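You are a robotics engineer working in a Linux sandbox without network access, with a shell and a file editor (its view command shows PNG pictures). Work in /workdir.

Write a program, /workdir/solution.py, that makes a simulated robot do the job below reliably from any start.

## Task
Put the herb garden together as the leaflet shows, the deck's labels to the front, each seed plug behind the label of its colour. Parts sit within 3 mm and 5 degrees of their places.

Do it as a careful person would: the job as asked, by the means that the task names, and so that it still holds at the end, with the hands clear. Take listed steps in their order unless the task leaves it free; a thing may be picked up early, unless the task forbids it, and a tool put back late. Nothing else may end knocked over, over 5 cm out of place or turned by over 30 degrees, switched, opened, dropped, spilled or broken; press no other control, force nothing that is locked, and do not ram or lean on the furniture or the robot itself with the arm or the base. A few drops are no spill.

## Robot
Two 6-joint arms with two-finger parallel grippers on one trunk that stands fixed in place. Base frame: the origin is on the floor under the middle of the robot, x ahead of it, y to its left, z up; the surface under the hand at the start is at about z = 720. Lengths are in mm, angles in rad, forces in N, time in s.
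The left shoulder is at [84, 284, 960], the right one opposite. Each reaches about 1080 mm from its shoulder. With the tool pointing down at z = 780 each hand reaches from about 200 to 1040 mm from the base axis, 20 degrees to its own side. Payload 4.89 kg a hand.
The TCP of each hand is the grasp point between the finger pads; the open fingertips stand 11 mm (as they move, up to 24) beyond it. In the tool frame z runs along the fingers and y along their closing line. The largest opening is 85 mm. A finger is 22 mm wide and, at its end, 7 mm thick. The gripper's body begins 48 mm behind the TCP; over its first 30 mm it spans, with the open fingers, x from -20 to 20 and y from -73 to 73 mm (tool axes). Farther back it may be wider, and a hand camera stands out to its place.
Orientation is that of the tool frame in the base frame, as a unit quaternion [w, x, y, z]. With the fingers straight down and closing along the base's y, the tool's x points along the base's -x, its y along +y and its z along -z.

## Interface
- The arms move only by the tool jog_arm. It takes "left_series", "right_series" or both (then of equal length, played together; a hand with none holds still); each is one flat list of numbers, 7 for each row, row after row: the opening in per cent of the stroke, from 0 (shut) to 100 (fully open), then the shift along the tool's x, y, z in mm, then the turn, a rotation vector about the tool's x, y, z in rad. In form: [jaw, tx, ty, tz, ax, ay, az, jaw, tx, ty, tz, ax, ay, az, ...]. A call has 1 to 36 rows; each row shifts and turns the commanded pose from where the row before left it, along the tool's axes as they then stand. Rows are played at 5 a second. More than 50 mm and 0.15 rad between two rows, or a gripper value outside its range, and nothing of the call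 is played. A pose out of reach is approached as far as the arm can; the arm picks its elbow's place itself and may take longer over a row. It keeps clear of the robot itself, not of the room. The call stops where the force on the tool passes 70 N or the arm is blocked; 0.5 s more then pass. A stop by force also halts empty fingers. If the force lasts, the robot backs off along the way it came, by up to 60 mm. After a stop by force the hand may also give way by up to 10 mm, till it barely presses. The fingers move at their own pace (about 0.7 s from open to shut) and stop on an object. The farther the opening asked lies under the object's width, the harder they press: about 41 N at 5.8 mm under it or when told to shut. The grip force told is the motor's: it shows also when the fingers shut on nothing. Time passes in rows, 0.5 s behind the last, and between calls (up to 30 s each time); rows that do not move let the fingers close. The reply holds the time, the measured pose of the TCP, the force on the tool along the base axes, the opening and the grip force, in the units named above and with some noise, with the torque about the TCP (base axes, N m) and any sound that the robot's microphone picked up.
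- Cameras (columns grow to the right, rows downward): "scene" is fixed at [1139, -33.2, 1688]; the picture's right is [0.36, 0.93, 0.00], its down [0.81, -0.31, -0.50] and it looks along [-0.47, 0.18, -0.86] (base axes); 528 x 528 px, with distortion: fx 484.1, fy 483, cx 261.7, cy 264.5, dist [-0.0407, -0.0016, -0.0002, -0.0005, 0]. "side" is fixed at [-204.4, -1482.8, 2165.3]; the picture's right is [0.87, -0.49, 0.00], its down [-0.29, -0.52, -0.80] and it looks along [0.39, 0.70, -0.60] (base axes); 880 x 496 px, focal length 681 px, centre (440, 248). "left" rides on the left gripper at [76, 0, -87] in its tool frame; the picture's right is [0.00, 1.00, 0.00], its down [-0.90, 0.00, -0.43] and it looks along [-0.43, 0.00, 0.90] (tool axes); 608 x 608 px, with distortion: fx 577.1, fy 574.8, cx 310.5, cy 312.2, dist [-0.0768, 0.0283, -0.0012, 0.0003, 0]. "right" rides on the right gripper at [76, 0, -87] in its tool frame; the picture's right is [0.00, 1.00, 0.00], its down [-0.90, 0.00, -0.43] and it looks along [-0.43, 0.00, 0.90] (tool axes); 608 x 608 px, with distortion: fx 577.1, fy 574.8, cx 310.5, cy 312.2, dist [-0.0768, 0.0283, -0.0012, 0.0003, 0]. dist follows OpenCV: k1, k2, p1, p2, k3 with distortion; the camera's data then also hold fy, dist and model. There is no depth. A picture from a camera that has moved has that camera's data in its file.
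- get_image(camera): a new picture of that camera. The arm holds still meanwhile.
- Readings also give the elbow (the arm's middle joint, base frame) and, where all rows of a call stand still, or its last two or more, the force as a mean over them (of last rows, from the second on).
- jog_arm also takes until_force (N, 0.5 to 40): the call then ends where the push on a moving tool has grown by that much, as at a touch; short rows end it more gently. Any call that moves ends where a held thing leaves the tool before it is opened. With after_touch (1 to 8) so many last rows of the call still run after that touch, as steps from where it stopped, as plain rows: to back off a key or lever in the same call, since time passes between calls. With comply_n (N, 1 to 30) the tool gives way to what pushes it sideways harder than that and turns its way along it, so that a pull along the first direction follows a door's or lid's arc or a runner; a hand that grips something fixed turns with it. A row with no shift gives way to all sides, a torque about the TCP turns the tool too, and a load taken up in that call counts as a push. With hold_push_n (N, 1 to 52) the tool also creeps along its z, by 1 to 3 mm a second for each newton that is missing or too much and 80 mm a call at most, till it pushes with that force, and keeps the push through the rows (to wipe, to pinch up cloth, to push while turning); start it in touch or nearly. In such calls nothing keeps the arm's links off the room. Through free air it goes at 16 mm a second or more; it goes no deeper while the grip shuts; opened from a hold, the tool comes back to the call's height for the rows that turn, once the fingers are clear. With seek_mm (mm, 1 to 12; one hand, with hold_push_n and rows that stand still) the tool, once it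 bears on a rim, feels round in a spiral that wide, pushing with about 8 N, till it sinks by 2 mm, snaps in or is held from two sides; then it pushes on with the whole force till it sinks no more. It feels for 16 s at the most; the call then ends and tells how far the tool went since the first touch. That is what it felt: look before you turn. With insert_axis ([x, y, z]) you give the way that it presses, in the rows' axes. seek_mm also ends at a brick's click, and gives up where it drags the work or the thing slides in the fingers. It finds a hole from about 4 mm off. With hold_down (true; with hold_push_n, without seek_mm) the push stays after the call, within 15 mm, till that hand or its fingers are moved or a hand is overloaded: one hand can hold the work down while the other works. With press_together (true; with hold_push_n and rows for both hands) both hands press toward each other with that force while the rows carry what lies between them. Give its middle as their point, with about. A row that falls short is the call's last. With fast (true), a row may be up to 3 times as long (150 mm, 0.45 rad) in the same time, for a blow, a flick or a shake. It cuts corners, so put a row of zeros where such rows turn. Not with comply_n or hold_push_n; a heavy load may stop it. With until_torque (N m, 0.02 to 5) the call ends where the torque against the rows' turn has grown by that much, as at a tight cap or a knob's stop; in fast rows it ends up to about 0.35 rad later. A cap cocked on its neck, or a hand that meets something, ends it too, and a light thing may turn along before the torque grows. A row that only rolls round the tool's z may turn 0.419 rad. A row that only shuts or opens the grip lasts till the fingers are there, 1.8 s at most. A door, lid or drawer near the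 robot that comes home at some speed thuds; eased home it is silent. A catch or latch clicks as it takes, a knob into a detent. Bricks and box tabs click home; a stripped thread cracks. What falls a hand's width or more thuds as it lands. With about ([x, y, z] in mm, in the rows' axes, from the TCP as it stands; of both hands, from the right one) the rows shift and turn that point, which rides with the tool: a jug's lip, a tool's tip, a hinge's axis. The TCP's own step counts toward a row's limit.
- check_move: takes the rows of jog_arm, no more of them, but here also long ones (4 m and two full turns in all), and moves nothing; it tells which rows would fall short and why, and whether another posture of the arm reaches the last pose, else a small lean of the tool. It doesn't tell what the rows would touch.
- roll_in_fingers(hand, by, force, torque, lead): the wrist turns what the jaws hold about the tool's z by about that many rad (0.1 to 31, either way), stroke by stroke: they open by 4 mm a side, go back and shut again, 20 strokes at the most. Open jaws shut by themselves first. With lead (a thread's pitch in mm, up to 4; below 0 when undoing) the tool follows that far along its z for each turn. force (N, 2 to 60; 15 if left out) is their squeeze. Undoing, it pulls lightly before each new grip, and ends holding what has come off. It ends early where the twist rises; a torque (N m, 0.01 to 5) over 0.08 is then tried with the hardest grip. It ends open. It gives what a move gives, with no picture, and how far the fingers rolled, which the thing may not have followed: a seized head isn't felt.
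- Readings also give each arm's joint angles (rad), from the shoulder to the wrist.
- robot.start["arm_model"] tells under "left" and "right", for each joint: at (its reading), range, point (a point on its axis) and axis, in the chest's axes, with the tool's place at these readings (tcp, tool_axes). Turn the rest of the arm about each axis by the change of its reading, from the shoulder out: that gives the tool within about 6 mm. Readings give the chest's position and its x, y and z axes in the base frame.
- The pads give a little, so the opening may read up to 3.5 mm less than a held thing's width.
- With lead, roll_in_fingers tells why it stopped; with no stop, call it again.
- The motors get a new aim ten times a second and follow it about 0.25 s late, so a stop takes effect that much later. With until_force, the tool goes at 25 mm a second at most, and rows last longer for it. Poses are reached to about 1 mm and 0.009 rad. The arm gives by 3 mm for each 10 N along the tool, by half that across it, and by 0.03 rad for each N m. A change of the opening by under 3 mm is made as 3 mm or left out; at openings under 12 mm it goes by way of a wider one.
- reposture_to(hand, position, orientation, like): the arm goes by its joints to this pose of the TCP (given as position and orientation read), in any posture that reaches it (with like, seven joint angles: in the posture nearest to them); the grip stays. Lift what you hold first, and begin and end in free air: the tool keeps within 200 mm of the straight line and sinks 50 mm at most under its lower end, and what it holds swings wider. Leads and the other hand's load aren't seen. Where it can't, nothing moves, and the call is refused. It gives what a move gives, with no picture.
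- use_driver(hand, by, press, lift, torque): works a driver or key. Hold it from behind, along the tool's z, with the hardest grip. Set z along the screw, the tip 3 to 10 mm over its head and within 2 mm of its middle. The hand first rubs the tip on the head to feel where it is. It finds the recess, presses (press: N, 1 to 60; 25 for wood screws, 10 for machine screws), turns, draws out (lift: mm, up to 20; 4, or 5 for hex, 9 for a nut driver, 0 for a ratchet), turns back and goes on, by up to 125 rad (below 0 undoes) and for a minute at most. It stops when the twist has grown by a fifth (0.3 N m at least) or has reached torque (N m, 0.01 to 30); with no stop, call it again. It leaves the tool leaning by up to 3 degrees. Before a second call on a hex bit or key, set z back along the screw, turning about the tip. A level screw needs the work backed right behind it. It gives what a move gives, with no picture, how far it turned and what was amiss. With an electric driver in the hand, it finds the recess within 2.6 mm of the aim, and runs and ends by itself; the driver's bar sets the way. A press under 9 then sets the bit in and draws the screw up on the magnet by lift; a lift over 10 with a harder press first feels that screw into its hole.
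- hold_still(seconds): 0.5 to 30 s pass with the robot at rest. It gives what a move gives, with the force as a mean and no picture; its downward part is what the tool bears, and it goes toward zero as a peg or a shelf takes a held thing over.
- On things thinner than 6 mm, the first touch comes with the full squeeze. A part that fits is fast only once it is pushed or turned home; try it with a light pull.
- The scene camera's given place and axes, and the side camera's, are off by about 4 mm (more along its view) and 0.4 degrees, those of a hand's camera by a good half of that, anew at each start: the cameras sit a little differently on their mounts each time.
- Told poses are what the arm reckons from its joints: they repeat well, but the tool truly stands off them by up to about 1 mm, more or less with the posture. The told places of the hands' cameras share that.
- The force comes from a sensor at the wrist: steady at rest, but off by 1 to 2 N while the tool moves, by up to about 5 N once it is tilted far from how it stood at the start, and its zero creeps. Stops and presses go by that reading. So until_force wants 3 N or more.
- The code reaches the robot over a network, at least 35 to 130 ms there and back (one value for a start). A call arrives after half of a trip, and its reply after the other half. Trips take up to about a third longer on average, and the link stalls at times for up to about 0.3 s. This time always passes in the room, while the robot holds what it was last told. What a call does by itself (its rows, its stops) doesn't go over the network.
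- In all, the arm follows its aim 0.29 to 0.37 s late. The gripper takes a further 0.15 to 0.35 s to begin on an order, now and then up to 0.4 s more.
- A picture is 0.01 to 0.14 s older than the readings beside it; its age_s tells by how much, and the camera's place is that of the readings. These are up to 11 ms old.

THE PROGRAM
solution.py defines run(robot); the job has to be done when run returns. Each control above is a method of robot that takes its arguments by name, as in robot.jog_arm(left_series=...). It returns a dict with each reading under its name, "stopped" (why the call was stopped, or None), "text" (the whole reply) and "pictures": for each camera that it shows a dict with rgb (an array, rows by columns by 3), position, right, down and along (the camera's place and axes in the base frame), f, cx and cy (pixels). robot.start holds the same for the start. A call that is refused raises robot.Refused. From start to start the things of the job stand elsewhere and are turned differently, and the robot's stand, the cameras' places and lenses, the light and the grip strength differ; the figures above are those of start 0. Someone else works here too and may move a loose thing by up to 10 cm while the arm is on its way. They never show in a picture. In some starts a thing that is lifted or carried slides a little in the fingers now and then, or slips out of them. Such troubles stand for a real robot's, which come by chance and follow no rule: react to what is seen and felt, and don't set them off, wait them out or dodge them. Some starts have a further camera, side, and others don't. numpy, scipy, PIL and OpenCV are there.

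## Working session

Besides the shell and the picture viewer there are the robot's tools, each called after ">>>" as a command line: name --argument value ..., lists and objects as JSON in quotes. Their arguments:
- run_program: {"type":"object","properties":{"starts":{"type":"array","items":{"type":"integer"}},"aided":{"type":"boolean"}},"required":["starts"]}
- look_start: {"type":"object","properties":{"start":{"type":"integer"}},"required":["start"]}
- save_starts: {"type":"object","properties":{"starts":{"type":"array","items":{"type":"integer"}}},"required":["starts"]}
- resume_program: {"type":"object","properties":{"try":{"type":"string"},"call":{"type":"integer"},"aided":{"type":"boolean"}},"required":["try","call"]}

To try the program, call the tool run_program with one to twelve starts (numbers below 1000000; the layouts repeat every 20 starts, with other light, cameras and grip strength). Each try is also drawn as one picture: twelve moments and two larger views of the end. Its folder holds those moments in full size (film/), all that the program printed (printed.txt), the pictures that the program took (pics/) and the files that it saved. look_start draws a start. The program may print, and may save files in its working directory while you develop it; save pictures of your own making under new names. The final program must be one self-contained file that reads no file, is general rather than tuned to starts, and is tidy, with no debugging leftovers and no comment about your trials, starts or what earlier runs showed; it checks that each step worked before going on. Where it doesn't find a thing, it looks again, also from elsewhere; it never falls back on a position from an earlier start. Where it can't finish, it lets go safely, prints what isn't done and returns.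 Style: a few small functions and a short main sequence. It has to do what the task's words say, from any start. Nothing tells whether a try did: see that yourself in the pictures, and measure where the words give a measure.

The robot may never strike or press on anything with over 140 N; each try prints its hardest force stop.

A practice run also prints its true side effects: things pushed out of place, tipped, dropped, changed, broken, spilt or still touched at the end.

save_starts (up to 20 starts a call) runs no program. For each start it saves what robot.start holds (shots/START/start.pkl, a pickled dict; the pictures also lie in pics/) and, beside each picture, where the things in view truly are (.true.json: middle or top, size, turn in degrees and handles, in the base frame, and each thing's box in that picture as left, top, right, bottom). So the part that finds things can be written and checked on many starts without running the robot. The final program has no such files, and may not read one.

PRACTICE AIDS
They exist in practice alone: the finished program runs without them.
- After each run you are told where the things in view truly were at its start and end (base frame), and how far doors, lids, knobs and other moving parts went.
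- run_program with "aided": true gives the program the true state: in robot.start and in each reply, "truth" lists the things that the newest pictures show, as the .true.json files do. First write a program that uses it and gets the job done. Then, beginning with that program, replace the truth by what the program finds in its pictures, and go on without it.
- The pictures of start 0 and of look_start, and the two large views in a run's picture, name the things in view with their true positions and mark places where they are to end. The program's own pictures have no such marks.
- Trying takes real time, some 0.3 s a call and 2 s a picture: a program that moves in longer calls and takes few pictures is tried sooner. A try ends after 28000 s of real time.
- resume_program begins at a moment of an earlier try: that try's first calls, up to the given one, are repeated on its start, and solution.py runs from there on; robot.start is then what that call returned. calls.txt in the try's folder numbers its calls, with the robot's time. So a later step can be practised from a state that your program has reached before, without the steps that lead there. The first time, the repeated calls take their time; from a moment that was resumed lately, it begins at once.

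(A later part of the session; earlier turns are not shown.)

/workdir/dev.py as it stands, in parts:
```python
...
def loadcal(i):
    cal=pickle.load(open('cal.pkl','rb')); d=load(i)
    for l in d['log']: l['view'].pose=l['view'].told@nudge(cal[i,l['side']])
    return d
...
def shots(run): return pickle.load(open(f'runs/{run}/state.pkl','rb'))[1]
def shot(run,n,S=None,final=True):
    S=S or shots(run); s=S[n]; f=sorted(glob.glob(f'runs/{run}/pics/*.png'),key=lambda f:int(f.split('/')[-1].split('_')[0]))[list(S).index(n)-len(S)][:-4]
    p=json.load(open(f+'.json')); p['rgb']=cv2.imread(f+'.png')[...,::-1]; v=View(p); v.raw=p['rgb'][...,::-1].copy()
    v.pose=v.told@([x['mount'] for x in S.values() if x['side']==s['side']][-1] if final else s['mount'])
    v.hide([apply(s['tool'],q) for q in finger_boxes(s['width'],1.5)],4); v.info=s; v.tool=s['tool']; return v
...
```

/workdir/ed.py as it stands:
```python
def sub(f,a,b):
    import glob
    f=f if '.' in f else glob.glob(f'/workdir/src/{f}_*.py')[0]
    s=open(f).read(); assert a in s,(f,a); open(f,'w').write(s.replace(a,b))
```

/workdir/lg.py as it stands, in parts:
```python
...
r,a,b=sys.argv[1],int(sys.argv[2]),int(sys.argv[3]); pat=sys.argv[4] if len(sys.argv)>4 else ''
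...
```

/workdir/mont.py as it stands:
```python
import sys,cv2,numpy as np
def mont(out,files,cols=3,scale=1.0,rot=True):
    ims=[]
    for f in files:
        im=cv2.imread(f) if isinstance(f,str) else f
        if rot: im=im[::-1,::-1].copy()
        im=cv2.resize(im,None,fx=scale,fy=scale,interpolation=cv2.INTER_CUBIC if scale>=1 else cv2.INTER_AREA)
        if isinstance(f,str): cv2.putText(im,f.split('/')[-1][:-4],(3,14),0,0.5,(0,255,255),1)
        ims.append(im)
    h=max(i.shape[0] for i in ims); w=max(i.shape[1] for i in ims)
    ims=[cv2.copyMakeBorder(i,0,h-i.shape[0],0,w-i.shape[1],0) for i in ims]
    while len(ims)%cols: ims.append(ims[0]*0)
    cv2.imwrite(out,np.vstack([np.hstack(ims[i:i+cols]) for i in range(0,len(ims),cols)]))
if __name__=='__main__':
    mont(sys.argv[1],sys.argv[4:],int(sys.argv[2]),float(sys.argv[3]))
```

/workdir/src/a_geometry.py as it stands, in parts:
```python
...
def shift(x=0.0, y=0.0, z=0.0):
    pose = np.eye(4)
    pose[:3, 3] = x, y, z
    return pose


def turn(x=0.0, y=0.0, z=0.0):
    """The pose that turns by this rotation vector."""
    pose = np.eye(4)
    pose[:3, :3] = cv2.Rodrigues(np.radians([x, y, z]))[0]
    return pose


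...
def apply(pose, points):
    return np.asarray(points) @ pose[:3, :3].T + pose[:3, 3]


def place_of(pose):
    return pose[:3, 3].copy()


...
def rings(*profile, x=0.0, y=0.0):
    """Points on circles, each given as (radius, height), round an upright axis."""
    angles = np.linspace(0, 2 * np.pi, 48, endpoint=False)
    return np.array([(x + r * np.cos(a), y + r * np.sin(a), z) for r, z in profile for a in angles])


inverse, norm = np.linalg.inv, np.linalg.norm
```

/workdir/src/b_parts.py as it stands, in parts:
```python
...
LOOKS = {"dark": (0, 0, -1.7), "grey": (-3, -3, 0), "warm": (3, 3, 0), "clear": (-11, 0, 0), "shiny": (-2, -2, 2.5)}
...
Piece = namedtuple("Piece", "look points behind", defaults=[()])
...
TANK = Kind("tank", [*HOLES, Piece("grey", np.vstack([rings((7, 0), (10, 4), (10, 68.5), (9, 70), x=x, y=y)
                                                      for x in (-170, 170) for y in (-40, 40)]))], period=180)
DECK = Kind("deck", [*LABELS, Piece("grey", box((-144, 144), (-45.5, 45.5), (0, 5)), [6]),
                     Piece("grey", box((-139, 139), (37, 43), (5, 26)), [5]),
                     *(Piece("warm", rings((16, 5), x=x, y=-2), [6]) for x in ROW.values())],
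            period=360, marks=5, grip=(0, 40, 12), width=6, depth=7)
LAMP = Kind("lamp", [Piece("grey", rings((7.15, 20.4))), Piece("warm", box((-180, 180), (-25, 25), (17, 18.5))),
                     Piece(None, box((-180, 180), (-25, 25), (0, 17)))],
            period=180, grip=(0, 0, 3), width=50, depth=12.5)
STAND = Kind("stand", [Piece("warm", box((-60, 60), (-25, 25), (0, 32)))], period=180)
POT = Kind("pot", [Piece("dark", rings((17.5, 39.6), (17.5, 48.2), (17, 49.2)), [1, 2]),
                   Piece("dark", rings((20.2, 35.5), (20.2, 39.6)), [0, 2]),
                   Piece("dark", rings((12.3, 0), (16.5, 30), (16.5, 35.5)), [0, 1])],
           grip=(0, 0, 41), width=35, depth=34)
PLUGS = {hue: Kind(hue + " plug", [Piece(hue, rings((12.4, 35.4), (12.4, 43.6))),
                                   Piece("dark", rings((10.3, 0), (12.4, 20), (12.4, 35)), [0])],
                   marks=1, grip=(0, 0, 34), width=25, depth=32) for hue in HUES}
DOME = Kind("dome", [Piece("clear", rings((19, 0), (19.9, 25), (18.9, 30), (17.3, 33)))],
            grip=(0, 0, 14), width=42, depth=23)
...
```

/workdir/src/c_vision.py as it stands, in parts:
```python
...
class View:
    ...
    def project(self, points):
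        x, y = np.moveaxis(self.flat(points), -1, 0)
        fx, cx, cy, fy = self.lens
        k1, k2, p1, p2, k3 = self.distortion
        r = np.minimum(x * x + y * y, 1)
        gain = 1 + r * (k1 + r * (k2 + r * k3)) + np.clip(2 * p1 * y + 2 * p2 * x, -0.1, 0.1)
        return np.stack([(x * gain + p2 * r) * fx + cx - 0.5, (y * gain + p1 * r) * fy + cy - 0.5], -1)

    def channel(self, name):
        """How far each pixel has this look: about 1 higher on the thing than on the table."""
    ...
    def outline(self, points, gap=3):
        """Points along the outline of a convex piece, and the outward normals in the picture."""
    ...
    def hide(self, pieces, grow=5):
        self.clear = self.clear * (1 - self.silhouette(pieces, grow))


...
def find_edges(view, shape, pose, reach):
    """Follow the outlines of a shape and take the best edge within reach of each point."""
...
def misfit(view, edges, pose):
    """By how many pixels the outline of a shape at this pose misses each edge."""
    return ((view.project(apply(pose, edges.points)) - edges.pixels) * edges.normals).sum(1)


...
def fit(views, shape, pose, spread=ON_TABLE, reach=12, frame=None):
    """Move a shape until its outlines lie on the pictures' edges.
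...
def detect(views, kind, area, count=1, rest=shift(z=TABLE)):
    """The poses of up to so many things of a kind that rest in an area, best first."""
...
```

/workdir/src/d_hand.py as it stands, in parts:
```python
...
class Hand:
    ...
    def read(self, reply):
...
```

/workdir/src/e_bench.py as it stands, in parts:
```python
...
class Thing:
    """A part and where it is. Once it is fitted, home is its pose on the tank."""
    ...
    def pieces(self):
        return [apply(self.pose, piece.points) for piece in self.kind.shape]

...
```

```bash
cd /workdir && cat devhooks.py dev.py t6.py t13.py sm.py lg.py show.py && ls runs | tail -30 && ls runs/017_start4
```

```text
import pickle, traceback
np.set_printoptions(precision=2, suppress=True, linewidth=250)
STATE = {'n': 0, 't': 0}
def p6(T): return np.r_[place_of(T), np.degrees(cv2.Rodrigues(T[:3, :3])[0].ravel())]
def log(*a):
    a = [p6(x) if getattr(x, 'shape', 0) == (4, 4) else round(float(x), 2) if isinstance(x, (float, np.floating)) else x for x in a]
    with open('log.txt', 'a') as f: print(f"[{STATE['n']} {STATE['t']:.0f}s]", *(' '.join(str(x).split()) for x in a), file=f)
class Spy:
    def __init__(s, robot): s.r = robot; s.start = robot.start; s.Refused = robot.Refused
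    def __getattr__(s, name):
        def call(**kw):
            r = getattr(s.r, name)(**kw); STATE['n'] += 1; STATE['t'] = r.get('clock', STATE['t']); STATE['last'] = r; STATE['truth'] = r.get('truth') if name == 'get_image' else STATE.get('truth')
            with open('calls_full.txt', 'a') as f:
                print(STATE['n'], name, {k: (len(v) // 7 if 'series' in k else v) for k, v in kw.items()}, r.get('stopped'), '|', ' ; '.join(l.replace('left_', '').replace('right_', '') for l in r['text'].splitlines() if not l.startswith(('chest', 'right' if 'left_series' in kw else 'left')) and 'elbow' not in l and 'orientation' not in l and 'stops so' not in l and 'joint' not in l and name != 'get_image'), file=f)
            return r
        return call
_look = Hand.look
SHOTS = {}
def _spy_look(self):
    v = _look(self)
    SHOTS[STATE['n']] = dict(side=self.side, tool=self.pose, width=self.width, mount=self.mount, hold=self.hold, load=self.load and self.load.kind.name,
                             things=[(t.kind.name, t.pose, t.home) for t in STATE['bench'].things], truth=STATE.get('truth'))
    return v
Hand.look = _spy_look
_init = Bench.__init__
def _spy_init(self, robot):
    _init(self, Spy(robot)); STATE['bench'] = self
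Bench.__init__ = _spy_init
KINDS = {k.name: k for k in (TANK, DECK, LAMP, STAND, POT, DOME, POST, *PLUGS.values())}
SNAPS = {}
def snap(tag=''):
    b = STATE['bench']
    SNAPS[STATE['n']] = dict(things=[(t.kind.name, t.pose, t.home) for t in b.things], back=b.back, wall=b.wall,
        hands=[(h.mount, h.jaw, h.hold, b.things.index(h.load) if h.load else None) for h in b.hands])
    return 'SNAP ' + tag
def off_truth(kind, pose):
    c = apply(pose, (0, 0, kind.height / 2)); ts = [t for t in STATE.get('truth') or [] if all(w in t['name'] for w in kind.name.split())]
    if not ts: return ''
    t = min(ts, key=lambda t: norm(t['centre'] - c)); return f"truth-me {(t['centre'] - c).round(1)} tilt {t.get('tilt')}" + (f" yaw {wrap(t['yaw'] - yaw_of(pose)):.1f}" if kind.period else '')
def restore(b, run, n):
    d = pickle.load(open(f'/workdir/runs/{run}/state.pkl', 'rb'))[0][n]; STATE['n'] = n
    b.things = []
    for name, pose, home in d['things']:
        t = Thing(KINDS[name], pose); t.home = home; b.things.append(t)
    b.tank = b.things[0]; b.ready = True; b.back, b.wall = d['back'], d['wall']
    for h, (m, j, hold, load) in zip(b.hands, d['hands']):
        h.mount, h.jaw, h.hold, h.load = m, j, hold, None if load is None else b.things[load]
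RESUME = None
def resume(b, todo):
    if RESUME:
        restore(b, *RESUME); del todo[:sum(t.home is not None for t in b.things) - 1]
    return 'begin'
def guarded(f):
    def run(robot):
        try: f(robot)
        except Exception: log(traceback.format_exc()); print("EXC")
        pickle.dump((SNAPS, SHOTS), open('state.pkl', 'wb'))
    return run
if 'run' in globals(): run = guarded(run)
import pickle,glob,sys,time
for f in sorted(glob.glob('src/*.py')): exec(compile(open(f).read(),f,'exec'))
from mont import mont
np.set_printoptions(precision=2,suppress=True,linewidth=200)
def load(i):
    d=pickle.load(open(f'runs/005_start{i}/log.pkl','rb'))
    for l in d['log']:
        v=l['view']=View(l['pic']); T=shift(*l['pos']); T[:3,:3]=l['rot']; l['tool']=T; v.tool=T
        v.hide([apply(T,p) for p in finger_boxes(l['width'],3)])
    return d
def draw(view,shape,pose,im=None,reach=4):
    im=np.uint8(view.rgb[...,::-1]*(0.6+0.4*view.clear[...,None])).copy() if im is None else im
    e=find_edges(view,shape,pose,reach)
    if len(e.points):
      for p,s,m in zip(view.project(apply(pose,e.points)),e.strength,misfit(view,e,pose)):
        cv2.circle(im,tuple(int(round(c)) for c in p),0,(0,255,0) if s>.5 and abs(m)<2 else (0,0,255),1)
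    return im
def dimfit(make,p0,cases,spread,prior=None,reach=4,it=4):
    """cases: list of (views,pose,extra). global dims fit w/ per-case pose marginalised"""
    p=np.array(p0,float); poses=[c[1] for c in cases]; spread=np.array(spread,float); fr=np.flatnonzero(spread)
    for k in range(it):
        H=np.eye(len(p))*0.1; g=np.zeros(len(p)); sc=[]
        for j,(vs,P0,ex) in enumerate(cases):
            sh=make(p,ex); f=fit(vs,sh,P0,spread,10); P=poses[j]=f.pose; sc.append(f.score); Js=[];rs=[];ws=[]
            for v in vs:
                e=find_edges(v,sh,P,reach)
                if not len(e.points): continue
                r=misfit(v,e,P); J=[]
                base=v.project(apply(P,e.points))
                def dist(s2):
                    o=np.zeros(len(r))
                    for ix in set(e.piece):
                        W=apply(P,s2[ix].points); c=W[hull_of(v.flat(W)*1000)]; c=np.vstack([c,c[:1]]); c=np.vstack([np.linspace(a,b,max(1,int(norm(a-b)/4)),endpoint=False) for a,b in zip(c,c[1:])])
                        poly=np.float32(v.project(c))
                        for n in np.flatnonzero(e.piece==ix): o[n]=cv2.pointPolygonTest(poly,tuple(map(float,base[n])),True)
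                    return o
                d0=dist(sh)
                for u in np.eye(len(p)): J.append((dist(make(p+0.3*u,ex))-d0)/0.3)
                F=shift(*place_of(P))
                for u in np.eye(6)[fr]: J.append((misfit(v,e,F@nudge(0.01*u)@inverse(F)@P)-r)/0.01)
                Js.append(np.array(J)); rs.append(r); ws.append(e.strength/(1+(r/1.5)**2)**2/4)
            if not Js: continue
            J=np.hstack(Js); r=np.concatenate(rs); w=np.concatenate(ws); A=(J*w)@J.T; b=(J*w)@r; n=len(p)
            st=np.r_[place_of(P)-place_of(P0),0,0,0][fr]; b[n:]+=st/spread[fr]**2
            C=A[:n,n:]@inverse(A[n:,n:]+np.diag(spread[fr]**-2.)); H+=A[:n,:n]-C@A[n:,:n]; g+=b[:n]-C@b[n:]
        p-=np.linalg.solve(H,g); print(p,'score %.2f'%np.mean(sc))
    return p,poses
def loadcal(i):
    cal=pickle.load(open('cal.pkl','rb')); d=load(i)
    for l in d['log']: l['view'].pose=l['view'].told@nudge(cal[i,l['side']])
    return d
import json
KINDS={k.name:k for k in (TANK,DECK,LAMP,STAND,POT,DOME,POST,*PLUGS.values())}
def log(*a): print(*a)
def p6(T): return np.r_[place_of(T), np.degrees(cv2.Rodrigues(T[:3, :3])[0].ravel())]
def shots(run): return pickle.load(open(f'runs/{run}/state.pkl','rb'))[1]
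def shot(run,n,S=None,final=True):
    S=S or shots(run); s=S[n]; f=sorted(glob.glob(f'runs/{run}/pics/*.png'),key=lambda f:int(f.split('/')[-1].split('_')[0]))[list(S).index(n)-len(S)][:-4]
    p=json.load(open(f+'.json')); p['rgb']=cv2.imread(f+'.png')[...,::-1]; v=View(p); v.raw=p['rgb'][...,::-1].copy()
    v.pose=v.told@([x['mount'] for x in S.values() if x['side']==s['side']][-1] if final else s['mount'])
    v.hide([apply(s['tool'],q) for q in finger_boxes(s['width'],1.5)],4); v.info=s; v.tool=s['tool']; return v
def plane(v,P,rx,ry,res,grid=5,gain=1.3):
    X,Y=np.meshgrid(np.arange(rx[0],rx[1],res),np.arange(ry[1],ry[0],-res))
    m=np.float32(v.project(apply(P,np.stack([X,Y,0*X],-1)))); im=cv2.remap(v.raw,m[...,0],m[...,1],cv2.INTER_CUBIC)
    im=(255*(im/255.)**(1/gain)).astype(np.uint8); ov=im.copy()
    xs=range(int(np.ceil(rx[0]/grid))*grid,int(rx[1]),grid); ys=range(int(np.ceil(ry[0]/grid))*grid,int(ry[1]),grid)
    for x in xs: u=int(round((x-rx[0])/res)); cv2.line(ov,(u,0),(u,9999),(0,255,255),1)
    for y in ys: u=int(round((ry[1]-y)/res)); cv2.line(ov,(0,u),(9999,u),(0,255,255),1)
    im=cv2.addWeighted(im,0.8,ov,0.2,0)
    for x in xs: cv2.putText(im,str(x),(int((x-rx[0])/res)+1,10),0,0.35,(0,0,255),1)
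    for y in ys: cv2.putText(im,str(y),(1,int((ry[1]-y)/res)-1),0,0.35,(0,0,255),1)
    return im
from dev import *
B=[(884,750),(835,711),(706,567),(891,570),(883,615),(781,669),(815,615),(785,666),(832,567),(931,567)]
import dev
def lg(_,n,s): print(n[:3],','.join('%d'%(100*x) for x in (s[4:6] if len(s)>4 else s[:2])),end=' ')
dev.log=lg
for i in range(10):
    d=loadcal(i); vs=[l['view'] for l in d['log'] if l['tag']=='survey']; t=time.time()
    for k,m in ((TANK,1),(DECK,1),(LAMP,1),(STAND,1),(POT,5),*((p,1) for p in PLUGS.values()),(DOME,5)):
        for P in detect(vs,k,((200,B[i][0]+20),(-700,B[i][1] if k.size<100 else 900)),m):
            for v in vs: v.hide(Thing(k,P).pieces(),3)
    print('%.0fs'%(time.time()-t))
from dev import *
import dev
cases=[];hov=[];pre=[];inv=[]
for run in ['016_start0','016_start3','016_start6','017_start1','017_start2','017_start5','017_start7','017_start12']:
    S=shots(run); ns=list(S); c=0
    for i,(n,s) in enumerate(S.items()):
        if s['load']=='dome' and not S[ns[i-1]]['load'] and c<2:
            c+=1; old='016' in run; m=ns[i+old]; v=shot(run,m,S); cases.append((v,v.tool@S[m]['hold']))
            src=raised(v.tool@S[m]['hold'],-60); src=shift(*src[:2,3],720); hov.append((shot(run,ns[i-2+old],S),src)); pre.append((shot(run,ns[i-1+old],S),src))
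mk=lambda p,e:[Piece("clear", rings((p[0], 0), (p[1], 27), (p[2], 31), (p[3], 33)))]
S=shots('017_start4'); inv=[(shot('017_start4',n,S),shift(628,-333,720)) for n in (336,358,397)]
for g in (11,16):
    LOOKS['clear']=(-g,0,0)
    for v,_ in cases+hov+pre+inv: v.channels={}
    p,_=dimfit(mk,[20.7,20.7,19.3,17],[([v],P,0) for v,P in cases+hov],(.3,1,0,0,0,0),it=2,reach=4)
    for nm,L,sp in (('hand',cases,(0.3,1,5,0,0,0)),('hover',hov,(30,30,0,0,0,0)),('pre',pre,(30,30,0,0,0,0)),('inv',inv,(30,30,0,0,0,0))):
        a=np.array([np.r_[place_of(f.pose-P),f.score] for v,P in L for f in [fit([v],mk(p,0),P,sp,16)]]); print(g,nm,a.mean(0),a.std(0),a[:,3].min().round(2))
    print('inv model',[round(fit([v],mk(p,0),P@shift(z=33)@turn(y=180),(30,30,0,0,0,0),16).score,2).item() for v,P in inv+hov[::2]])
"""sm.py prefix : one-glance summary of runs"""
import sys,glob,re,subprocess
for d in sorted(glob.glob(f'runs/{sys.argv[1]}*'),key=lambda d:int(d.split('start')[1])):
    L=open(d+'/log.txt').read(); print('==',d[5:],'fitted',len(re.findall(r'SNAP (?!survey)',L)),'borders',re.findall(r'borders (\d+)\S* (\d+)',L)[:1],flush=True)
    subprocess.run(f"python3 lg.py {d[5:]} 0 9999 '{sys.argv[2] if len(sys.argv)>2 else 'TROUBLE|SEEK|AFTERBAD'}' | cut -c1-130",shell=True)
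"""lg.py run from to [regex]"""
import sys,re
r,a,b=sys.argv[1],int(sys.argv[2]),int(sys.argv[3]); pat=sys.argv[4] if len(sys.argv)>4 else ''
for l in open(f'runs/{r}/log.txt'):
    m=re.match(r'\[(\d+) (\d+)s\] +(.*)',l)
    if not m: print(l[:200].rstrip()); continue
    if a<=int(m[1])<=b and re.search(pat,m[3]):
        s=re.sub(r'\[[^\]]*\]',lambda q:re.sub(r'-?\d+\.\d*(e[-+]\d+)?',lambda x:('%g'%(round(float(x[0]),1)+0)),q[0]).replace('[ ','[').replace(' ]',']'),m[3])
        print(m[1],s.replace('truth-me','T').replace(' tilt 0','').replace('; the commanded pose is now the measured one','')[:400])
"""show.py run cols scale n1 n2 ... : pictures by my call number, with the load drawn"""
from dev import *
r=sys.argv[1]; S=shots(r); ims=[]
for a in sys.argv[4:]:
    n=int(a.rstrip('d')); v=shot(r,n,S); im=v.raw
    if a.endswith('d'):
        for name,P,home in v.info['things']: im=draw(v,KINDS[name].shape,P,im)
    im=im[::-1,::-1].copy(); cv2.putText(im,str(n),(280,600),0,0.8,(0,255,255),2); ims.append(im)
mont('v/a.png',ims,int(sys.argv[2]),float(sys.argv[3]),False)
005_start2
005_start3
005_start4
005_start5
005_start6
005_start7
005_start8
005_start9
006_start0
007_start0
008_start0
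009_start0
010_start0
011_start0
012_start0
013_start0
014_start0
015_start12
016_start0
016_start12
016_start3
016_start6
017_start1
017_start12
017_start2
017_start4
017_start5
017_start7
017_start8
017_start9
calls.txt
calls_full.txt
film
film.png
log.txt
pics
printed.txt
solution.py
state.pkl
```

```bash
cd /workdir && python3 sm.py 017 | cut -c1-220 | head -70; cat t11.py t10.py
```

```text
== 017_start1 fitted 19 borders [('835', '699')]
== 017_start2 fitted 19 borders [('711', '561')]
111 TROUBLE the pot is no longer where it was
346 SEEK [0.3 -1.4 0.2] True
== 017_start4 fitted 14 borders [('883', '606')]
296 TROUBLE the right hand did not get to its goal (stopped in row 13 (right hand): the held thing left the tool)
336 TROUBLE the dome is no longer where it was
372 SEEK [1.6 -2.3 22.7] False
372 TROUBLE the dome has not found its seat
411 SEEK [1.4 -2.8 22.8] False
411 TROUBLE the dome has not found its seat
== 017_start5 fitted 19 borders [('763', '654')]
284 SEEK [-0.5 0.1 1.1] True
343 TROUBLE the post is no longer where it was
== 017_start7 fitted 19 borders [('785', '654')]
304 AFTERBAD
== 017_start8 fitted 0 borders []
18 TROUBLE the tank is not to be seen
36 TROUBLE the tank is not to be seen
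54 TROUBLE the tank is not to be seen
== 017_start9 fitted 0 borders []
27 TROUBLE the left hand did not get to its goal (out of reach)
56 TROUBLE the left hand did not get to its goal (out of reach)
85 TROUBLE the left hand did not get to its goal (out of reach)
== 017_start12 fitted 19 borders [('786', '699')]
219 TROUBLE the orange plug is no longer where it was
328 SEEK [-3.7 -2 0] False
365 SEEK [-0.7 -1.2 -4.9] True
from dev import *
import collections
R=collections.defaultdict(list)
for run in sys.argv[1:]:
    S=shots(run); last=None
    for n,s in S.items():
        if not s['load']: continue
        k=KINDS[s['load']]; v=shot(run,n,S); P=v.tool@s['hold']; F=v.tool@shift(z=15)
        stage=0 if last is None or not np.allclose(last,s['hold']) else min(stage+1,2); last=s['hold']
        if stage==0:
            f=fit([v],k.shape,P,(3,3,0,0,0,0),16); R[k.name[-4:],0].append(np.r_[p6(inverse(F)@f.pose@inverse(P)@F)[[0,1,2,4]],f.score]); continue
        fs=[fit([v],k.shape,raised(P,-z),(.3,1,5,0,3*(k.size+k.height>100),0),16,F) for z in (0,7,14,21)]
        f=max(fs,key=lambda f:f.score-0.1*(f is not fs[0])); d=p6(inverse(F)@f.pose@inverse(P)@F)
        if abs(d[2])>2 or abs(d[4])>4: print(run,n,k.name,d,np.array([f.score for f in fs]))
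        else: R[k.name[-4:],stage].append(np.r_[d[[0,1,2,4]],f.score])
for k in sorted(R): a=np.array(R[k]); print(k,len(a),'mean',a.mean(0),'sd',a.std(0),'min score %.2f'%a[:,-1].min())
# offline planner check on the true layouts
from dev import *
class R: pass
W=dict(enumerate([(884,750),(835,711),(706,567),(891,570),(883,615),(781,669),(815,615),(785,666),(832,567),(931,567)]))
for i in range(10):
    r=R(); r.start=pickle.load(open(f'shots/{i}/start.pkl','rb')); b=Bench(r); b.back,b.wall=W[i]
    d=loadcal(i); views=[l['view'] for l in d['log'] if l['tag']=='survey']
    log=lambda *a:None
    import dev; dev.log=log
    t=[x for x in d['truth'] if 'tank' in x['name']][0]; b.set_tank(shift(*t['centre'][:2],720)@turn(z=t['yaw']))
    for v in views: v.hide(b.tank.pieces(),3)
    for k,c in ((DECK,1),(LAMP,1),(STAND,1),(POT,5),*((p,1) for p in PLUGS.values()),(DOME,5)): b.find_all(views,k,c)
    b.things+=[Thing(POST,b.loose(STAND)[0].pose@shift(x,0,4.5)) for x in (-30,30)]
    out=[]; t0=time.time()
    for k,seat in LEAFLET:
        h,t=choose(b,k,seat); m,g=plan_grasp(b,h,t,seat)
        if g is None: out.append(f'{k.name} NONE'); t.home=seat; b.set_tank(b.tank.pose); continue
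        h.load,h.hold=t,inverse(g)@t.pose
        try: t.home=plan_seat(b,h,seat)
        except Trouble: t.home=seat; out.append('RELAY')
        b.set_tank(b.tank.pose); h.load=None; h.pose=t.pose@inverse(h.hold)
        for o in b.hands:
            if o is not h: o.pose=o.rest
        a=h.angles(g); out.append(f'{k.name[:4]}{h.side[0].upper()}{m:.0f}/{a[0]:.0f},{a[1]:.0f}>{h.angles(h.pose)[0]:.0f}')
    print(i,*out,'%.0fs'%(time.time()-t0))
```

```bash
cd /workdir && python3 lg.py 017_start12 310 460 | cut -c1-200; cat runs/017_start12/printed.txt | head -20
```

```text
312 aim [-0.3 0 0 0 0 0] 0.8 305 T [0.7 -0.6 0] yaw -0.0
312 after [1 -0.1 0] 0.29 T [2.4 -0.6 0]
312 SNAP dome
312 PICK dome right [672.6 -287.8 720] -0.08 [0 0 0]
314 see dome [0.5 -0.1 0] 0.89 T [0.9 -1 -0.5]
318 see dome [-0.2 -0.4 0] 0.5 T [1.1 -0.7 -0.5]
321 hold [1.6 -0.3 0 0 0 0] 0.79 42.5 T [2.4 -1.2 0]
323 hold [-0.2 1 -1.8 0 0 0] 0.78 41.5 T [3 0.4 -1.3] tilt 1
323 aim [0.1 -0.2 0 0 0 0.1] 0.88 198 T [0.5 -0.7 0] yaw -0.1
327 insert True [-0.2 0.7 11.9] 41.5
328 SEEK [-3.7 -2 0] False
331 aim [0.6 0.5 0 0 0 0] 0.76 365 T [2.2 -2.2 0] yaw -0.1
331 after [-2 -2.8 0] 0.36 T [0.2 -1.8 0]
331 SNAP dome
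331 PICK dome right [297.4 -154.5 720] -0.08 [0 0 0]
333 see dome [-0.9 0.3 0] 0.84 T [1.5 -0.9 -0.5]
337 see dome [-0.9 -0.4 0] 0.54 T [2.4 -0.5 -0.5]
340 hold [1.4 0 -0.3 0 0 0] 0.76 41.5 T [2.7 -0.8 -0.5]
342 hold [0.1 0.9 -0.5 0 0 0] 0.7 41.5 T [2.6 1.1 -0.5]
342 aim [0 0.1 0 0 0 -0.1] 0.88 198 T [2.3 -2.2 0] yaw 0.0
346 insert True [0.5 -0.2 1.2] 41.2
349 aim [0 -1.1 0 0 0 0.1] 0.81 355 T [1.2 -1.5 0] yaw -0.0
349 after [-0.1 -1.3 0] 0.41 T [1.7 -0.6 0]
349 SNAP dome
349 PICK dome right [565.6 -324.8 720] -0.08 [0 0 0]
351 see dome [0.3 -0.5 0] 0.89 T [103.1 348.2 71.5]
355 see dome [-1 -0.1 0] 0.51 T [104.1 348.4 71.5]
358 hold [1.5 0.2 -0.1 0 0 0] 0.73 41.2 T [104.5 347.8 11.2]
360 hold [-0.2 1.1 -0.5 0 0 0] 0.47 40.8 T [18.7 -55 -58.5]
360 aim [-0.1 0.2 0 0 0 0] 0.87 195 T [1.4 -1.4 0] yaw -0.0
364 insert True [-0.3 -0.5 5.1] 40.8
365 SEEK [-0.7 -1.2 -4.9] True
368 aim [0.4 -0.2 0 0 0 -0.1] 0.76 265 T [1.3 -1.8 0] yaw 0.1
368 after [-0.2 -0.8 0] 0.36 T [18 -54.6 0]
368 SNAP dome
368 PICK post left [656.9 389.6 724.5] -0.08 [0 0 0]
371 see post [0.7 -0.9 0] 0.86 
375 see post [1.1 0.3 0] 0.84 
378 hold [-0.1 -1.3 -1 -0.4 0.2 0] 0.69 16.0 
380 hold [0 -1.2 -1 -0.3 0.1 0] 0.91 16.0 
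380 aim [-2.9 0 0 0 0 0] 1.0 31 T [0.5 1 0] yaw 0.1
384 insert True [0.3 -0.4 0.9] 16.0
387 aim [0.4 -1.6 0 0 0 -0.1] 0.83 170 T [-0.9 0.2 0] yaw 0.2
387 after [-0.1 -1.3 0] 0.75 
387 SNAP post
387 PICK post left [662.8 448.3 724.5] -0.08 [0 0 0]
389 see post [0.1 -0.2 0] 0.87 
393 see post [0.8 -0.2 0] 0.77 
396 hold [0 -1.2 10.5 0.2 -0.1 0] 0.77 15.5 
398 hold [0 0.5 -0.8 0 -0.1 0] 0.92 15.5 
398 aim [-0.2 1.2 0 0 0 0] 1.0 32 T [0.2 0.7 0] yaw 0.2
402 insert True [0.3 0 1] 15.5
405 aim [-0.2 -1.4 0 0 0 0.1] 0.81 247 T [-1.1 0.5 0] yaw 0.1
405 after [-0.5 -0.7 0] 0.86 
405 SNAP post
405 PICK lamp left [467.1 126.8 720] -1.31 [-83.7 0 0]
407 see lamp [0.1 0.2 0] 1.0 
411 see lamp [0.2 -0.3 0] 1.0 
414 hold [-0.1 -0.3 -0.3 0 -0.3 -0.1] 1.0 50.0 
416 hold [0.1 0 0.1 0.1 0.2 -0.1] 1.0 50.0 
418 hold [0.1 0 0 0.1 -0.1 0] 1.0 50.0 
418 aim [-1 1 0 0 0 -0.2] 0.74 80 T [-0.4 1.8 0] yaw 0.3
422 insert True [-0.6 0.4 0.3] 50.0
426 aim [8.1 9.9 0 0 0 -0.5] 0.07 221 T [11.4 -3.1 0] yaw 0.9
426 after [-0.1 0 0] 1.0 
426 SNAP lamp
Trouble: the orange plug is no longer where it was
The herb garden is put together.
```

View /workdir/runs/017_start12/film.png

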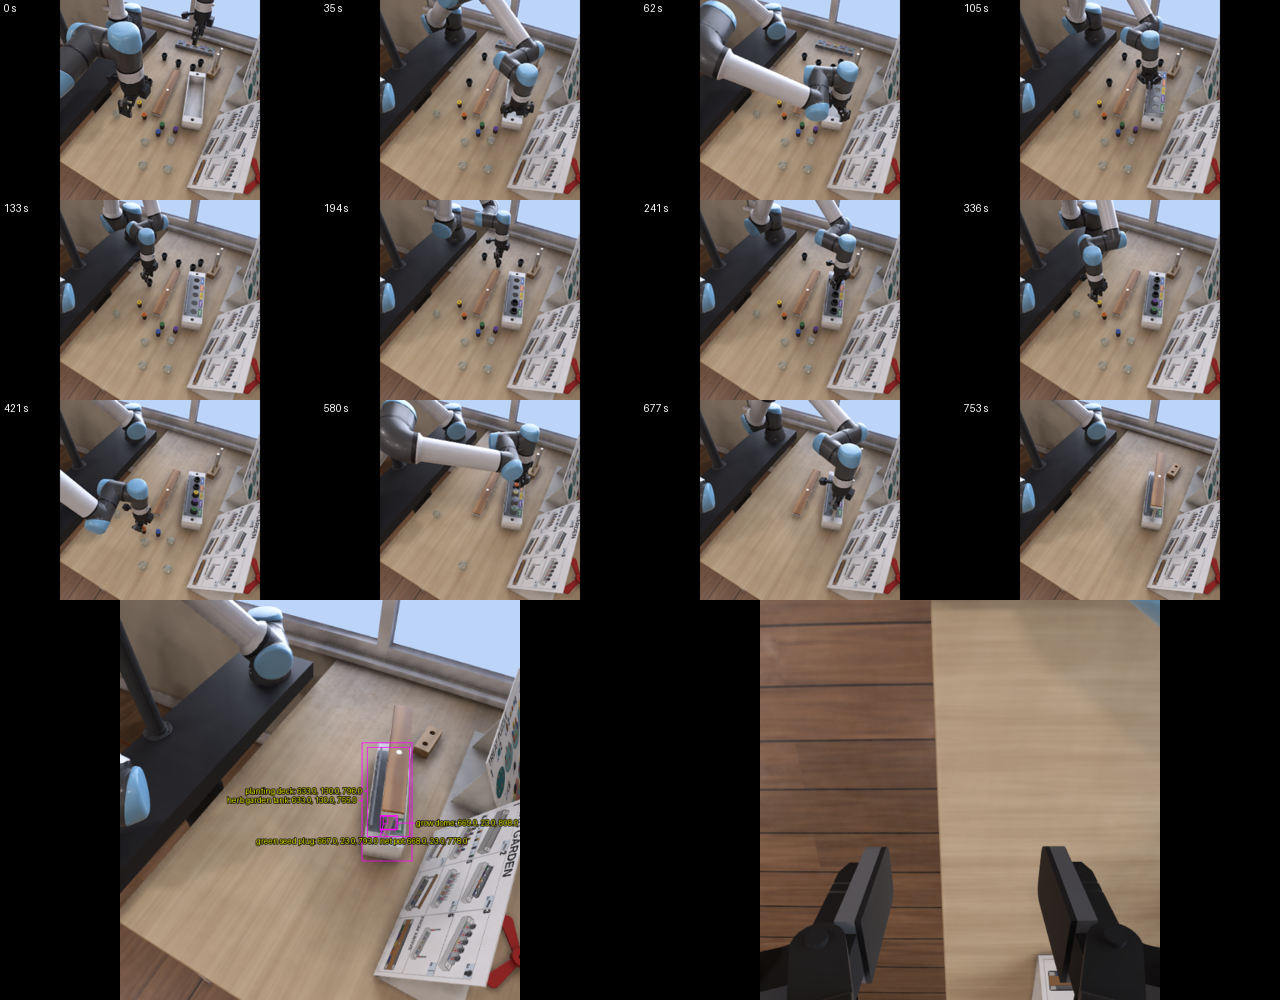

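```bash
cd /workdir && cat > t14.py <<'E'
from dev import *
ims=[]
for run,ns in (('017_start12',(314,318,321,323,331)),('017_start5',(270,274,277,279,287))):
    S=shots(run)
    for k in (0,1):
      for n in ns:
        v=shot(run,n,S); 
        ds=[P for name,P,h in v.info['things'] if name=='dome']; P=min(ds,key=lambda P:norm((place_of(P)-place_of(v.tool))[:2]))
        c=v.project(apply(P,(0,0,16))); r=35/norm(place_of(P-v.pose))*577*1.15
        M=np.float32([[125/r,0,125-c[0]*125/r],[0,125/r,125-c[1]*125/r]])
        ch=v.channel('clear'); im=v.raw if k==0 else cv2.cvtColor(np.uint8(np.clip((ch-np.median(ch))*70+100,0,255)),cv2.COLOR_GRAY2BGR)
        im=cv2.warpAffine(im,M,(250,250))
        if k:
          for p in v.project(v.outline(apply(P,rings((21,0),(21,27),(19.3,31),(17,33))),12)[0]): cv2.circle(im,tuple(np.int32(M@np.r_[p,1]).tolist()),0,(0,0,255),1)
        ims.append(im)
mont('v/a.png',ims,5,1.0,False)
E
python3 lg.py 017_start5 262 290 'see|hold|after' | cut -c1-90; python3 t14.py
```

```text
268 after [0 -0.5 0] 0.38 T [-0.4 2.9 0]
270 see dome [-0.2 0.2 0] 0.88 T [7.8 77.7 -0.5]
274 see dome [-0.4 -0.5 0] 0.59 T [8.2 78.1 -0.5]
277 hold [1.3 -0.9 -0.1 0 0 0] 0.74 41.9 T [8.8 79 -60]
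279 hold [0 0.4 -1.5 0 0 0] 0.77 41.9 T [-3.7 57.9 -60.2]
287 after [1.1 -0.4 0] 0.36 T [-3.1 60 0]
289 see dome [-0.9 -0.6 0] 0.78 T [-0.9 2.3 -0.5]
```

View /workdir/v/a.png

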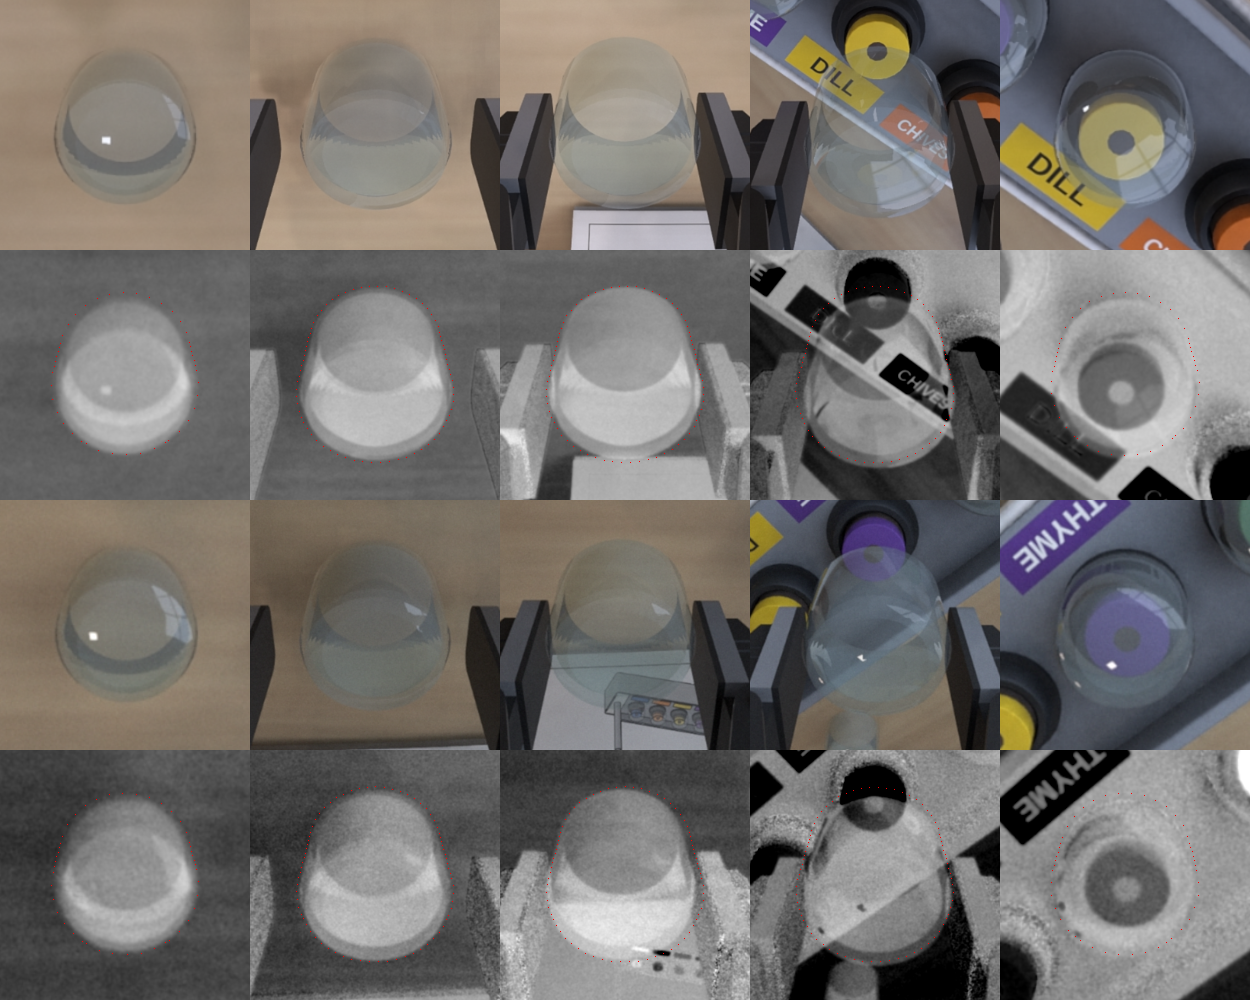

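```bash
cd /workdir && python3 - <<'E'
s=open('t13.py').read()
s=s.replace('''mk=lambda p,e:[Piece("clear", rings((p[0], 0), (p[1], 27), (p[2], 31), (p[3], 33)))]''','''mk=lambda p,e:[Piece("clear", rings((p[0], 0), (p[1], 27), (p[2], 31), (p[3], 33))),Piece("clear", rings((p[4], 0), (p[5], 27), (p[6], 31)))]''')
s=s.replace('[20.7,20.7,19.3,17]','[20.3,20.4,18.8,16.6,19.5,18.6,16.5]').replace('for v,P in cases+hov]','for v,P in cases+hov+pre]')
open('t15.py','w').write(s)
E
time python3 t15.py
```

```text
[20.03 20.36 18.78 16.87 19.43 18.56 17.05] score 0.50
[19.79 20.32 18.8  17.04 19.37 18.48 17.52] score 0.56
11 hand [-0.86  0.1   0.15  0.7 ] [0.21 1.27 0.22 0.02] 0.67
11 hover [0.93 0.09 0.   0.66] [0.39 0.34 0.   0.04] 0.61
11 pre [ 0.82 -0.01  0.    0.55] [0.44 0.93 0.   0.04] 0.49
11 inv [0.08 0.64 0.   0.41] [0.19 0.2  0.   0.02] 0.38
inv model [0.61, 0.63, 0.6, 0.62, 0.73, 0.71, 0.73, 0.69, 0.71, 0.68, 0.58]
[20.09 20.34 18.76 16.84 19.45 18.51 16.87] score 0.53
[19.89 20.29 18.76 16.97 19.39 18.39 17.23] score 0.56
16 hand [-0.72  0.08  0.07  0.69] [0.2  1.27 0.21 0.03] 0.65
16 hover [0.96 0.06 0.   0.66] [0.45 0.35 0.   0.04] 0.62
16 pre [ 0.96 -0.09  0.    0.54] [0.42 0.83 0.   0.04] 0.49
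16 inv [0.39 0.82 0.   0.42] [0.15 0.2  0.   0.03] 0.39
inv model [0.65, 0.65, 0.67, 0.64, 0.74, 0.72, 0.75, 0.7, 0.75, 0.69, 0.62]
real	0m16.425s
user	0m14.889s
sys	0m0.754s
```

```bash
cd /workdir && cat > t16.py <<'E'
exec(open('t13.py').read().split('mk=')[0])
LOOKS['clear']=(-16,0,0)
sh=[Piece("clear", rings((20.3,0),(20.2,27),(18.6,31),(16.4,33)))]
ims=[]
for L in (hov,pre):
  for v,P in L[::4]:
    f=fit([v],sh,P,(30,30,0,0,0,0),16); P=f.pose
    c=v.project(apply(P,(0,0,16))); r=30/norm(place_of(P-v.pose))*577*1.15
    M=np.float32([[160/r,0,160-c[0]*160/r],[0,160/r,160-c[1]*160/r]])
    ch=v.channel('clear'); im=cv2.warpAffine(cv2.cvtColor(np.uint8(np.clip((ch-np.median(ch))*60+70,0,255)),cv2.COLOR_GRAY2BGR),M,(320,320))
    e=find_edges(v,sh,P,3)
    for p,s,m in zip(v.project(apply(P,e.points)),e.strength,misfit(v,e,P)): cv2.circle(im,tuple(np.int32(M@np.r_[p,1]).tolist()),1,(0,255,0) if s>.5 and abs(m)<2 else (0,0,255),1)
    cv2.putText(im,'%.2f'%f.score,(5,20),0,.6,(0,255,255),1); ims.append(im)
mont('v/a.png',ims,4,1.0,False)
E
python3 t16.py
```

```text
(no output)
```

View /workdir/v/a.png

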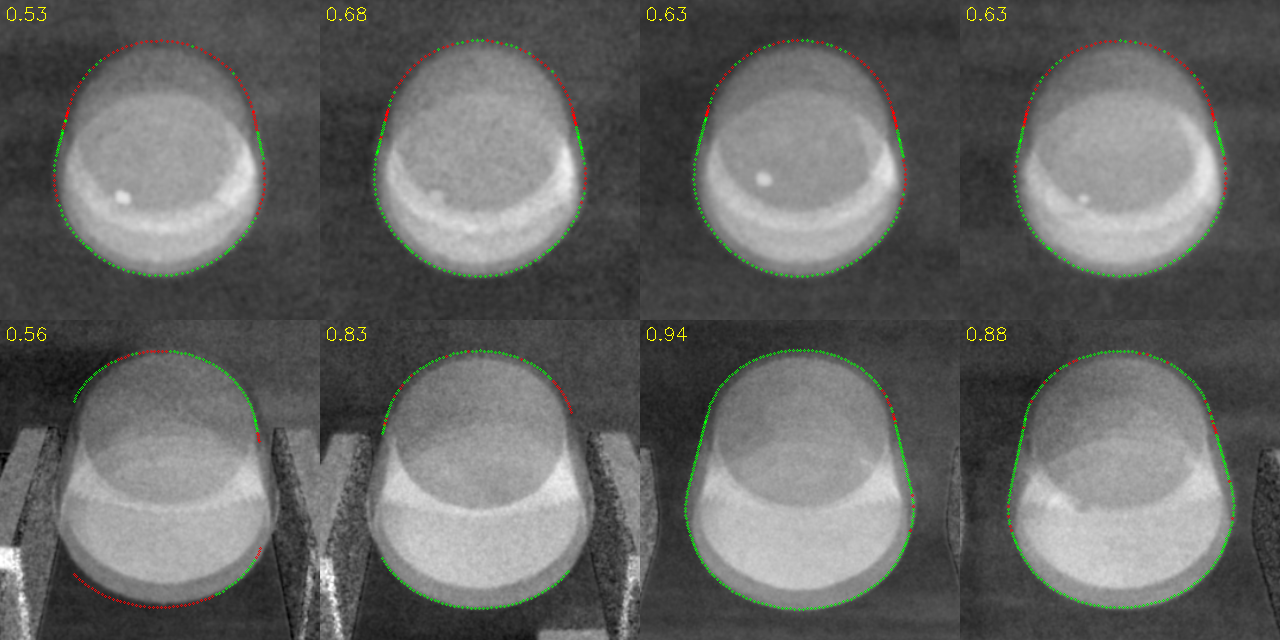

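```bash
cd /workdir && cat > t17.py <<'E'
exec(open('t13.py').read().split('mk=')[0])
S=shots('017_start4'); inv=[(shot('017_start4',n,S),shift(628,-333,720)) for n in (336,358,397)]
LOOKS['clear']=(-16,0,0)
for r0 in (18.8,19.2,19.6,20):
    sh=[Piece("clear", rings((r0,0),(20.3,26),(18.7,31),(16.4,33)))]
    for nm,L,sp in (('hand',cases,(0.3,1,5,0,0,0)),('hand0',cases,(0,1,5,0,0,0)),('hover',hov,(30,30,0,0,0,0)),('pre',pre,(30,30,0,0,0,0)),('inv',inv,(30,30,0,0,0,0))):
        a=np.array([np.r_[place_of(f.pose-P),f.score] for v,P in L for f in [fit([v],sh,P,sp,16)]]); print(r0,nm,a.mean(0),a.std(0),a[:,3].min().round(2))
    print('inv model',[round(fit([v],sh,P@shift(z=33)@turn(y=180),(30,30,0,0,0,0),16).score,2).item() for v,P in inv+hov[::2]])
E
python3 t17.py
```

```text
18.8 hand [-1.33  0.01  0.71  0.6 ] [0.2  1.14 0.3  0.13] 0.44
18.8 hand0 [ 0.    0.15 -0.45  0.45] [0.   1.02 0.25 0.04] 0.38
18.8 hover [-0.13  0.09  0.    0.91] [0.33 0.36 0.   0.03] 0.82
18.8 pre [-0.19  0.39  0.    0.86] [0.37 0.8  0.   0.07] 0.61
18.8 inv [ 1.74 -0.25  0.    0.43] [0.2  0.16 0.   0.05] 0.38
inv model [0.41, 0.44, 0.4, 0.56, 0.76, 0.7, 0.67, 0.74, 0.75, 0.71, 0.56]
19.2 hand [-1.37  0.08  0.77  0.9 ] [0.15 1.24 0.22 0.05] 0.83
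19.2 hand0 [ 0.    0.05 -0.45  0.52] [0.   1.03 0.22 0.05] 0.4
19.2 hover [0.05 0.07 0.   0.89] [0.34 0.37 0.   0.04] 0.78
19.2 pre [-0.13  0.25  0.    0.7 ] [0.42 0.77 0.   0.06] 0.62
19.2 inv [ 1.19 -0.25  0.    0.54] [0.54 0.75 0.   0.05] 0.47
inv model [0.61, 0.65, 0.56, 0.5, 0.73, 0.68, 0.68, 0.66, 0.64, 0.67, 0.51]
19.6 hand [-0.92  0.11  0.39  0.97] [0.19 1.29 0.22 0.02] 0.92
19.6 hand0 [ 0.    0.08 -0.48  0.67] [0.   1.17 0.19 0.13] 0.54
19.6 hover [0.14 0.08 0.   0.79] [0.39 0.4  0.   0.06] 0.67
19.6 pre [-0.26  0.18  0.    0.68] [0.42 0.82 0.   0.07] 0.57
19.6 inv [0.44 0.85 0.   0.54] [0.15 0.19 0.   0.06] 0.45
inv model [0.79, 0.82, 0.76, 0.39, 0.7, 0.64, 0.66, 0.43, 0.65, 0.61, 0.41]
20 hand [-0.34  0.09 -0.12  0.98] [0.2  1.31 0.21 0.02] 0.93
20 hand0 [ 0.    0.11 -0.48  0.96] [0.   1.28 0.21 0.04] 0.82
20 hover [0.13 0.06 0.   0.64] [0.5  0.38 0.   0.06] 0.55
20 pre [-0.18  0.19  0.    0.84] [0.36 0.87 0.   0.11] 0.61
20 inv [0.54 0.62 0.   0.59] [0.25 0.2  0.   0.02] 0.56
inv model [0.95, 0.98, 0.98, 0.44, 0.53, 0.45, 0.53, 0.49, 0.45, 0.38, 0.39]
```

```bash
cd /workdir && grep -h posts runs/01[67]*/log.txt | sed 's/np.float64//g' | cut -c1-80 | head -30; python3 - <<'E'
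from ed import sub
sub('b','"clear": (-11, 0, 0)','"clear": (-16, 0, 0)')
sub('b','rings((19, 0), (19.9, 25), (18.9, 30), (17.3, 33))','rings((20, 0), (20.3, 26), (18.7, 31), (16.4, 33))')
E
cat > t6.py <<'E'
from dev import *
B=[(884,750),(835,711),(706,567),(891,570),(883,615),(781,669),(815,615),(785,666),(832,567),(931,567)]
import dev
def lg(_,n,s,*a): print(n[:3],','.join('%d'%(100*x) for x in (s[4:6] if len(s)>4 else s[:2])),end=' ')
dev.log=lg
for i in range(10):
    d=loadcal(i); vs=[l['view'] for l in d['log'] if l['tag']=='survey']; t=time.time()
    for k,m in ((TANK,1),(DECK,1),(LAMP,1),(STAND,1),(POT,5),*((p,1) for p in PLUGS.values()),(DOME,5)):
        for P in detect(vs,k,((200,B[i][0]+20),(-700,B[i][1] if k.size<100 else 900)),m):
            for v in vs: v.hide(Thing(k,getattr(P,'pose',P)).pieces(),3)
    print('%.0fs'%(time.time()-t))
E
python3 t6.py
```

```text
[43 70s] posts [((0.89), 97), ((0.93), 95)]
[151 264s] posts [((0.9), 91), ((0.84), 93)]
[43 71s] posts [((0.7), 103), ((0.8), 145)]
[168 297s] posts [((0.73), 98), ((0.75), 169)]
[194 349s] posts [((0.79), 85), ((0.82), 92)]
[43 70s] posts [((0.76), 99), ((0.81), 116)]
[97 178s] posts [((0.79), 104), ((0.82), 123)]
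[149 275s] posts [((0.89), 104), ((0.79), 123)]
[43 68s] posts [((0.75), 143), ((0.62), 174)]
[204 332s] posts [((0.64), 184), ((0.77), 175)]
[408 684s] posts [((0.66), 183), ((0.76), 177)]
[480 800s] posts [((0.11), 178), ((0.05), 175)]
[43 68s] posts [((0.83), 158), ((0.86), 95)]
[43 70s] posts [((0.68), 105), ((0.75), 149)]
[239 404s] posts [((0.71), 93), ((0.74), 171)]
[43 67s] posts [((0.77), 140), ((0.82), 142)]
[131 214s] posts [((0.8), 118), ((0.78), 246)]
[43 71s] posts [((0.69), 99), ((0.85), 128)]
[315 532s] posts [((0.7), 99), ((0.58), 110)]
[355 603s] posts [((0.86), 103), ((0.91), 143)]
[394 691s] posts [((0.83), 113), ((0.85), 96)]
[43 69s] posts [(0.0, 0), ((0.27), 34)]
[362 598s] posts [((0.61), 76), ((0.74), 79)]
[43 68s] posts [((0.86), 181), ((0.83), 98)]
tan 98,28 dec 99,12 lam 88,42 sta 88,28 pot 74,35 gre 98,16 pur 100,15 yel 97,13 ora 97,23 blu 100,31 dom 72,45 13s
tan 97,30 dec 99,10 lam 99,39 sta 89,45 pot 92,29 gre 100,14 pur 100,16 yel 98,18 ora 100,36 blu 100,17 dom 71,28 10s
tan 95,22 dec 99,11 lam 87,32 sta 83,45 pot 86,34 gre 87 pur 100 yel 100 ora 100 blu 100,10 dom 73,34 11s
tan 95,25 dec 98,19 lam 97,36 sta 82,82 pot 89,29 gre 99,18 pur 100,15 yel 98,0 ora 95,33 blu 100,35 dom 79,53 12s
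tan 96,39 dec 98,10 lam 99,35 sta 90,47 pot 78,32 gre 100,17 pur 100,17 yel 100,14 ora 95,26 blu 99,36 dom 91,59 12s
tan 81,27 dec 98,10 lam 84,54 sta 89,45 pot 59,28 gre 100,26 pur 100,23 yel 100,17 ora 93,28 blu 100,18 dom 57,49 12s
tan 89,27 dec 98,10 lam 82,46 sta 87,41 pot 88,33 gre 100 pur 100 yel 94 ora 100,29 blu 100,19 dom 60,51 11s
tan 83,21 dec 98,16 lam 95,58 sta 92,51 pot 81,30 gre 100,22 pur 96,18 yel 100,12 ora 100,31 blu 99,16 dom 71,59 12s
tan 93,37 dec 98,11 lam 95,46 sta 87,45 pot 86,41 gre 100,15 pur 100,13 yel 100,16 ora 96,28 blu 100,35 dom 69,40 14s
tan 96,36 dec 98,22 lam 95,46 sta 89,40 pot 94,34 gre 100,0 pur 100,16 yel 97,0 ora 100,30 blu 100,35 dom 72,42 16s
```

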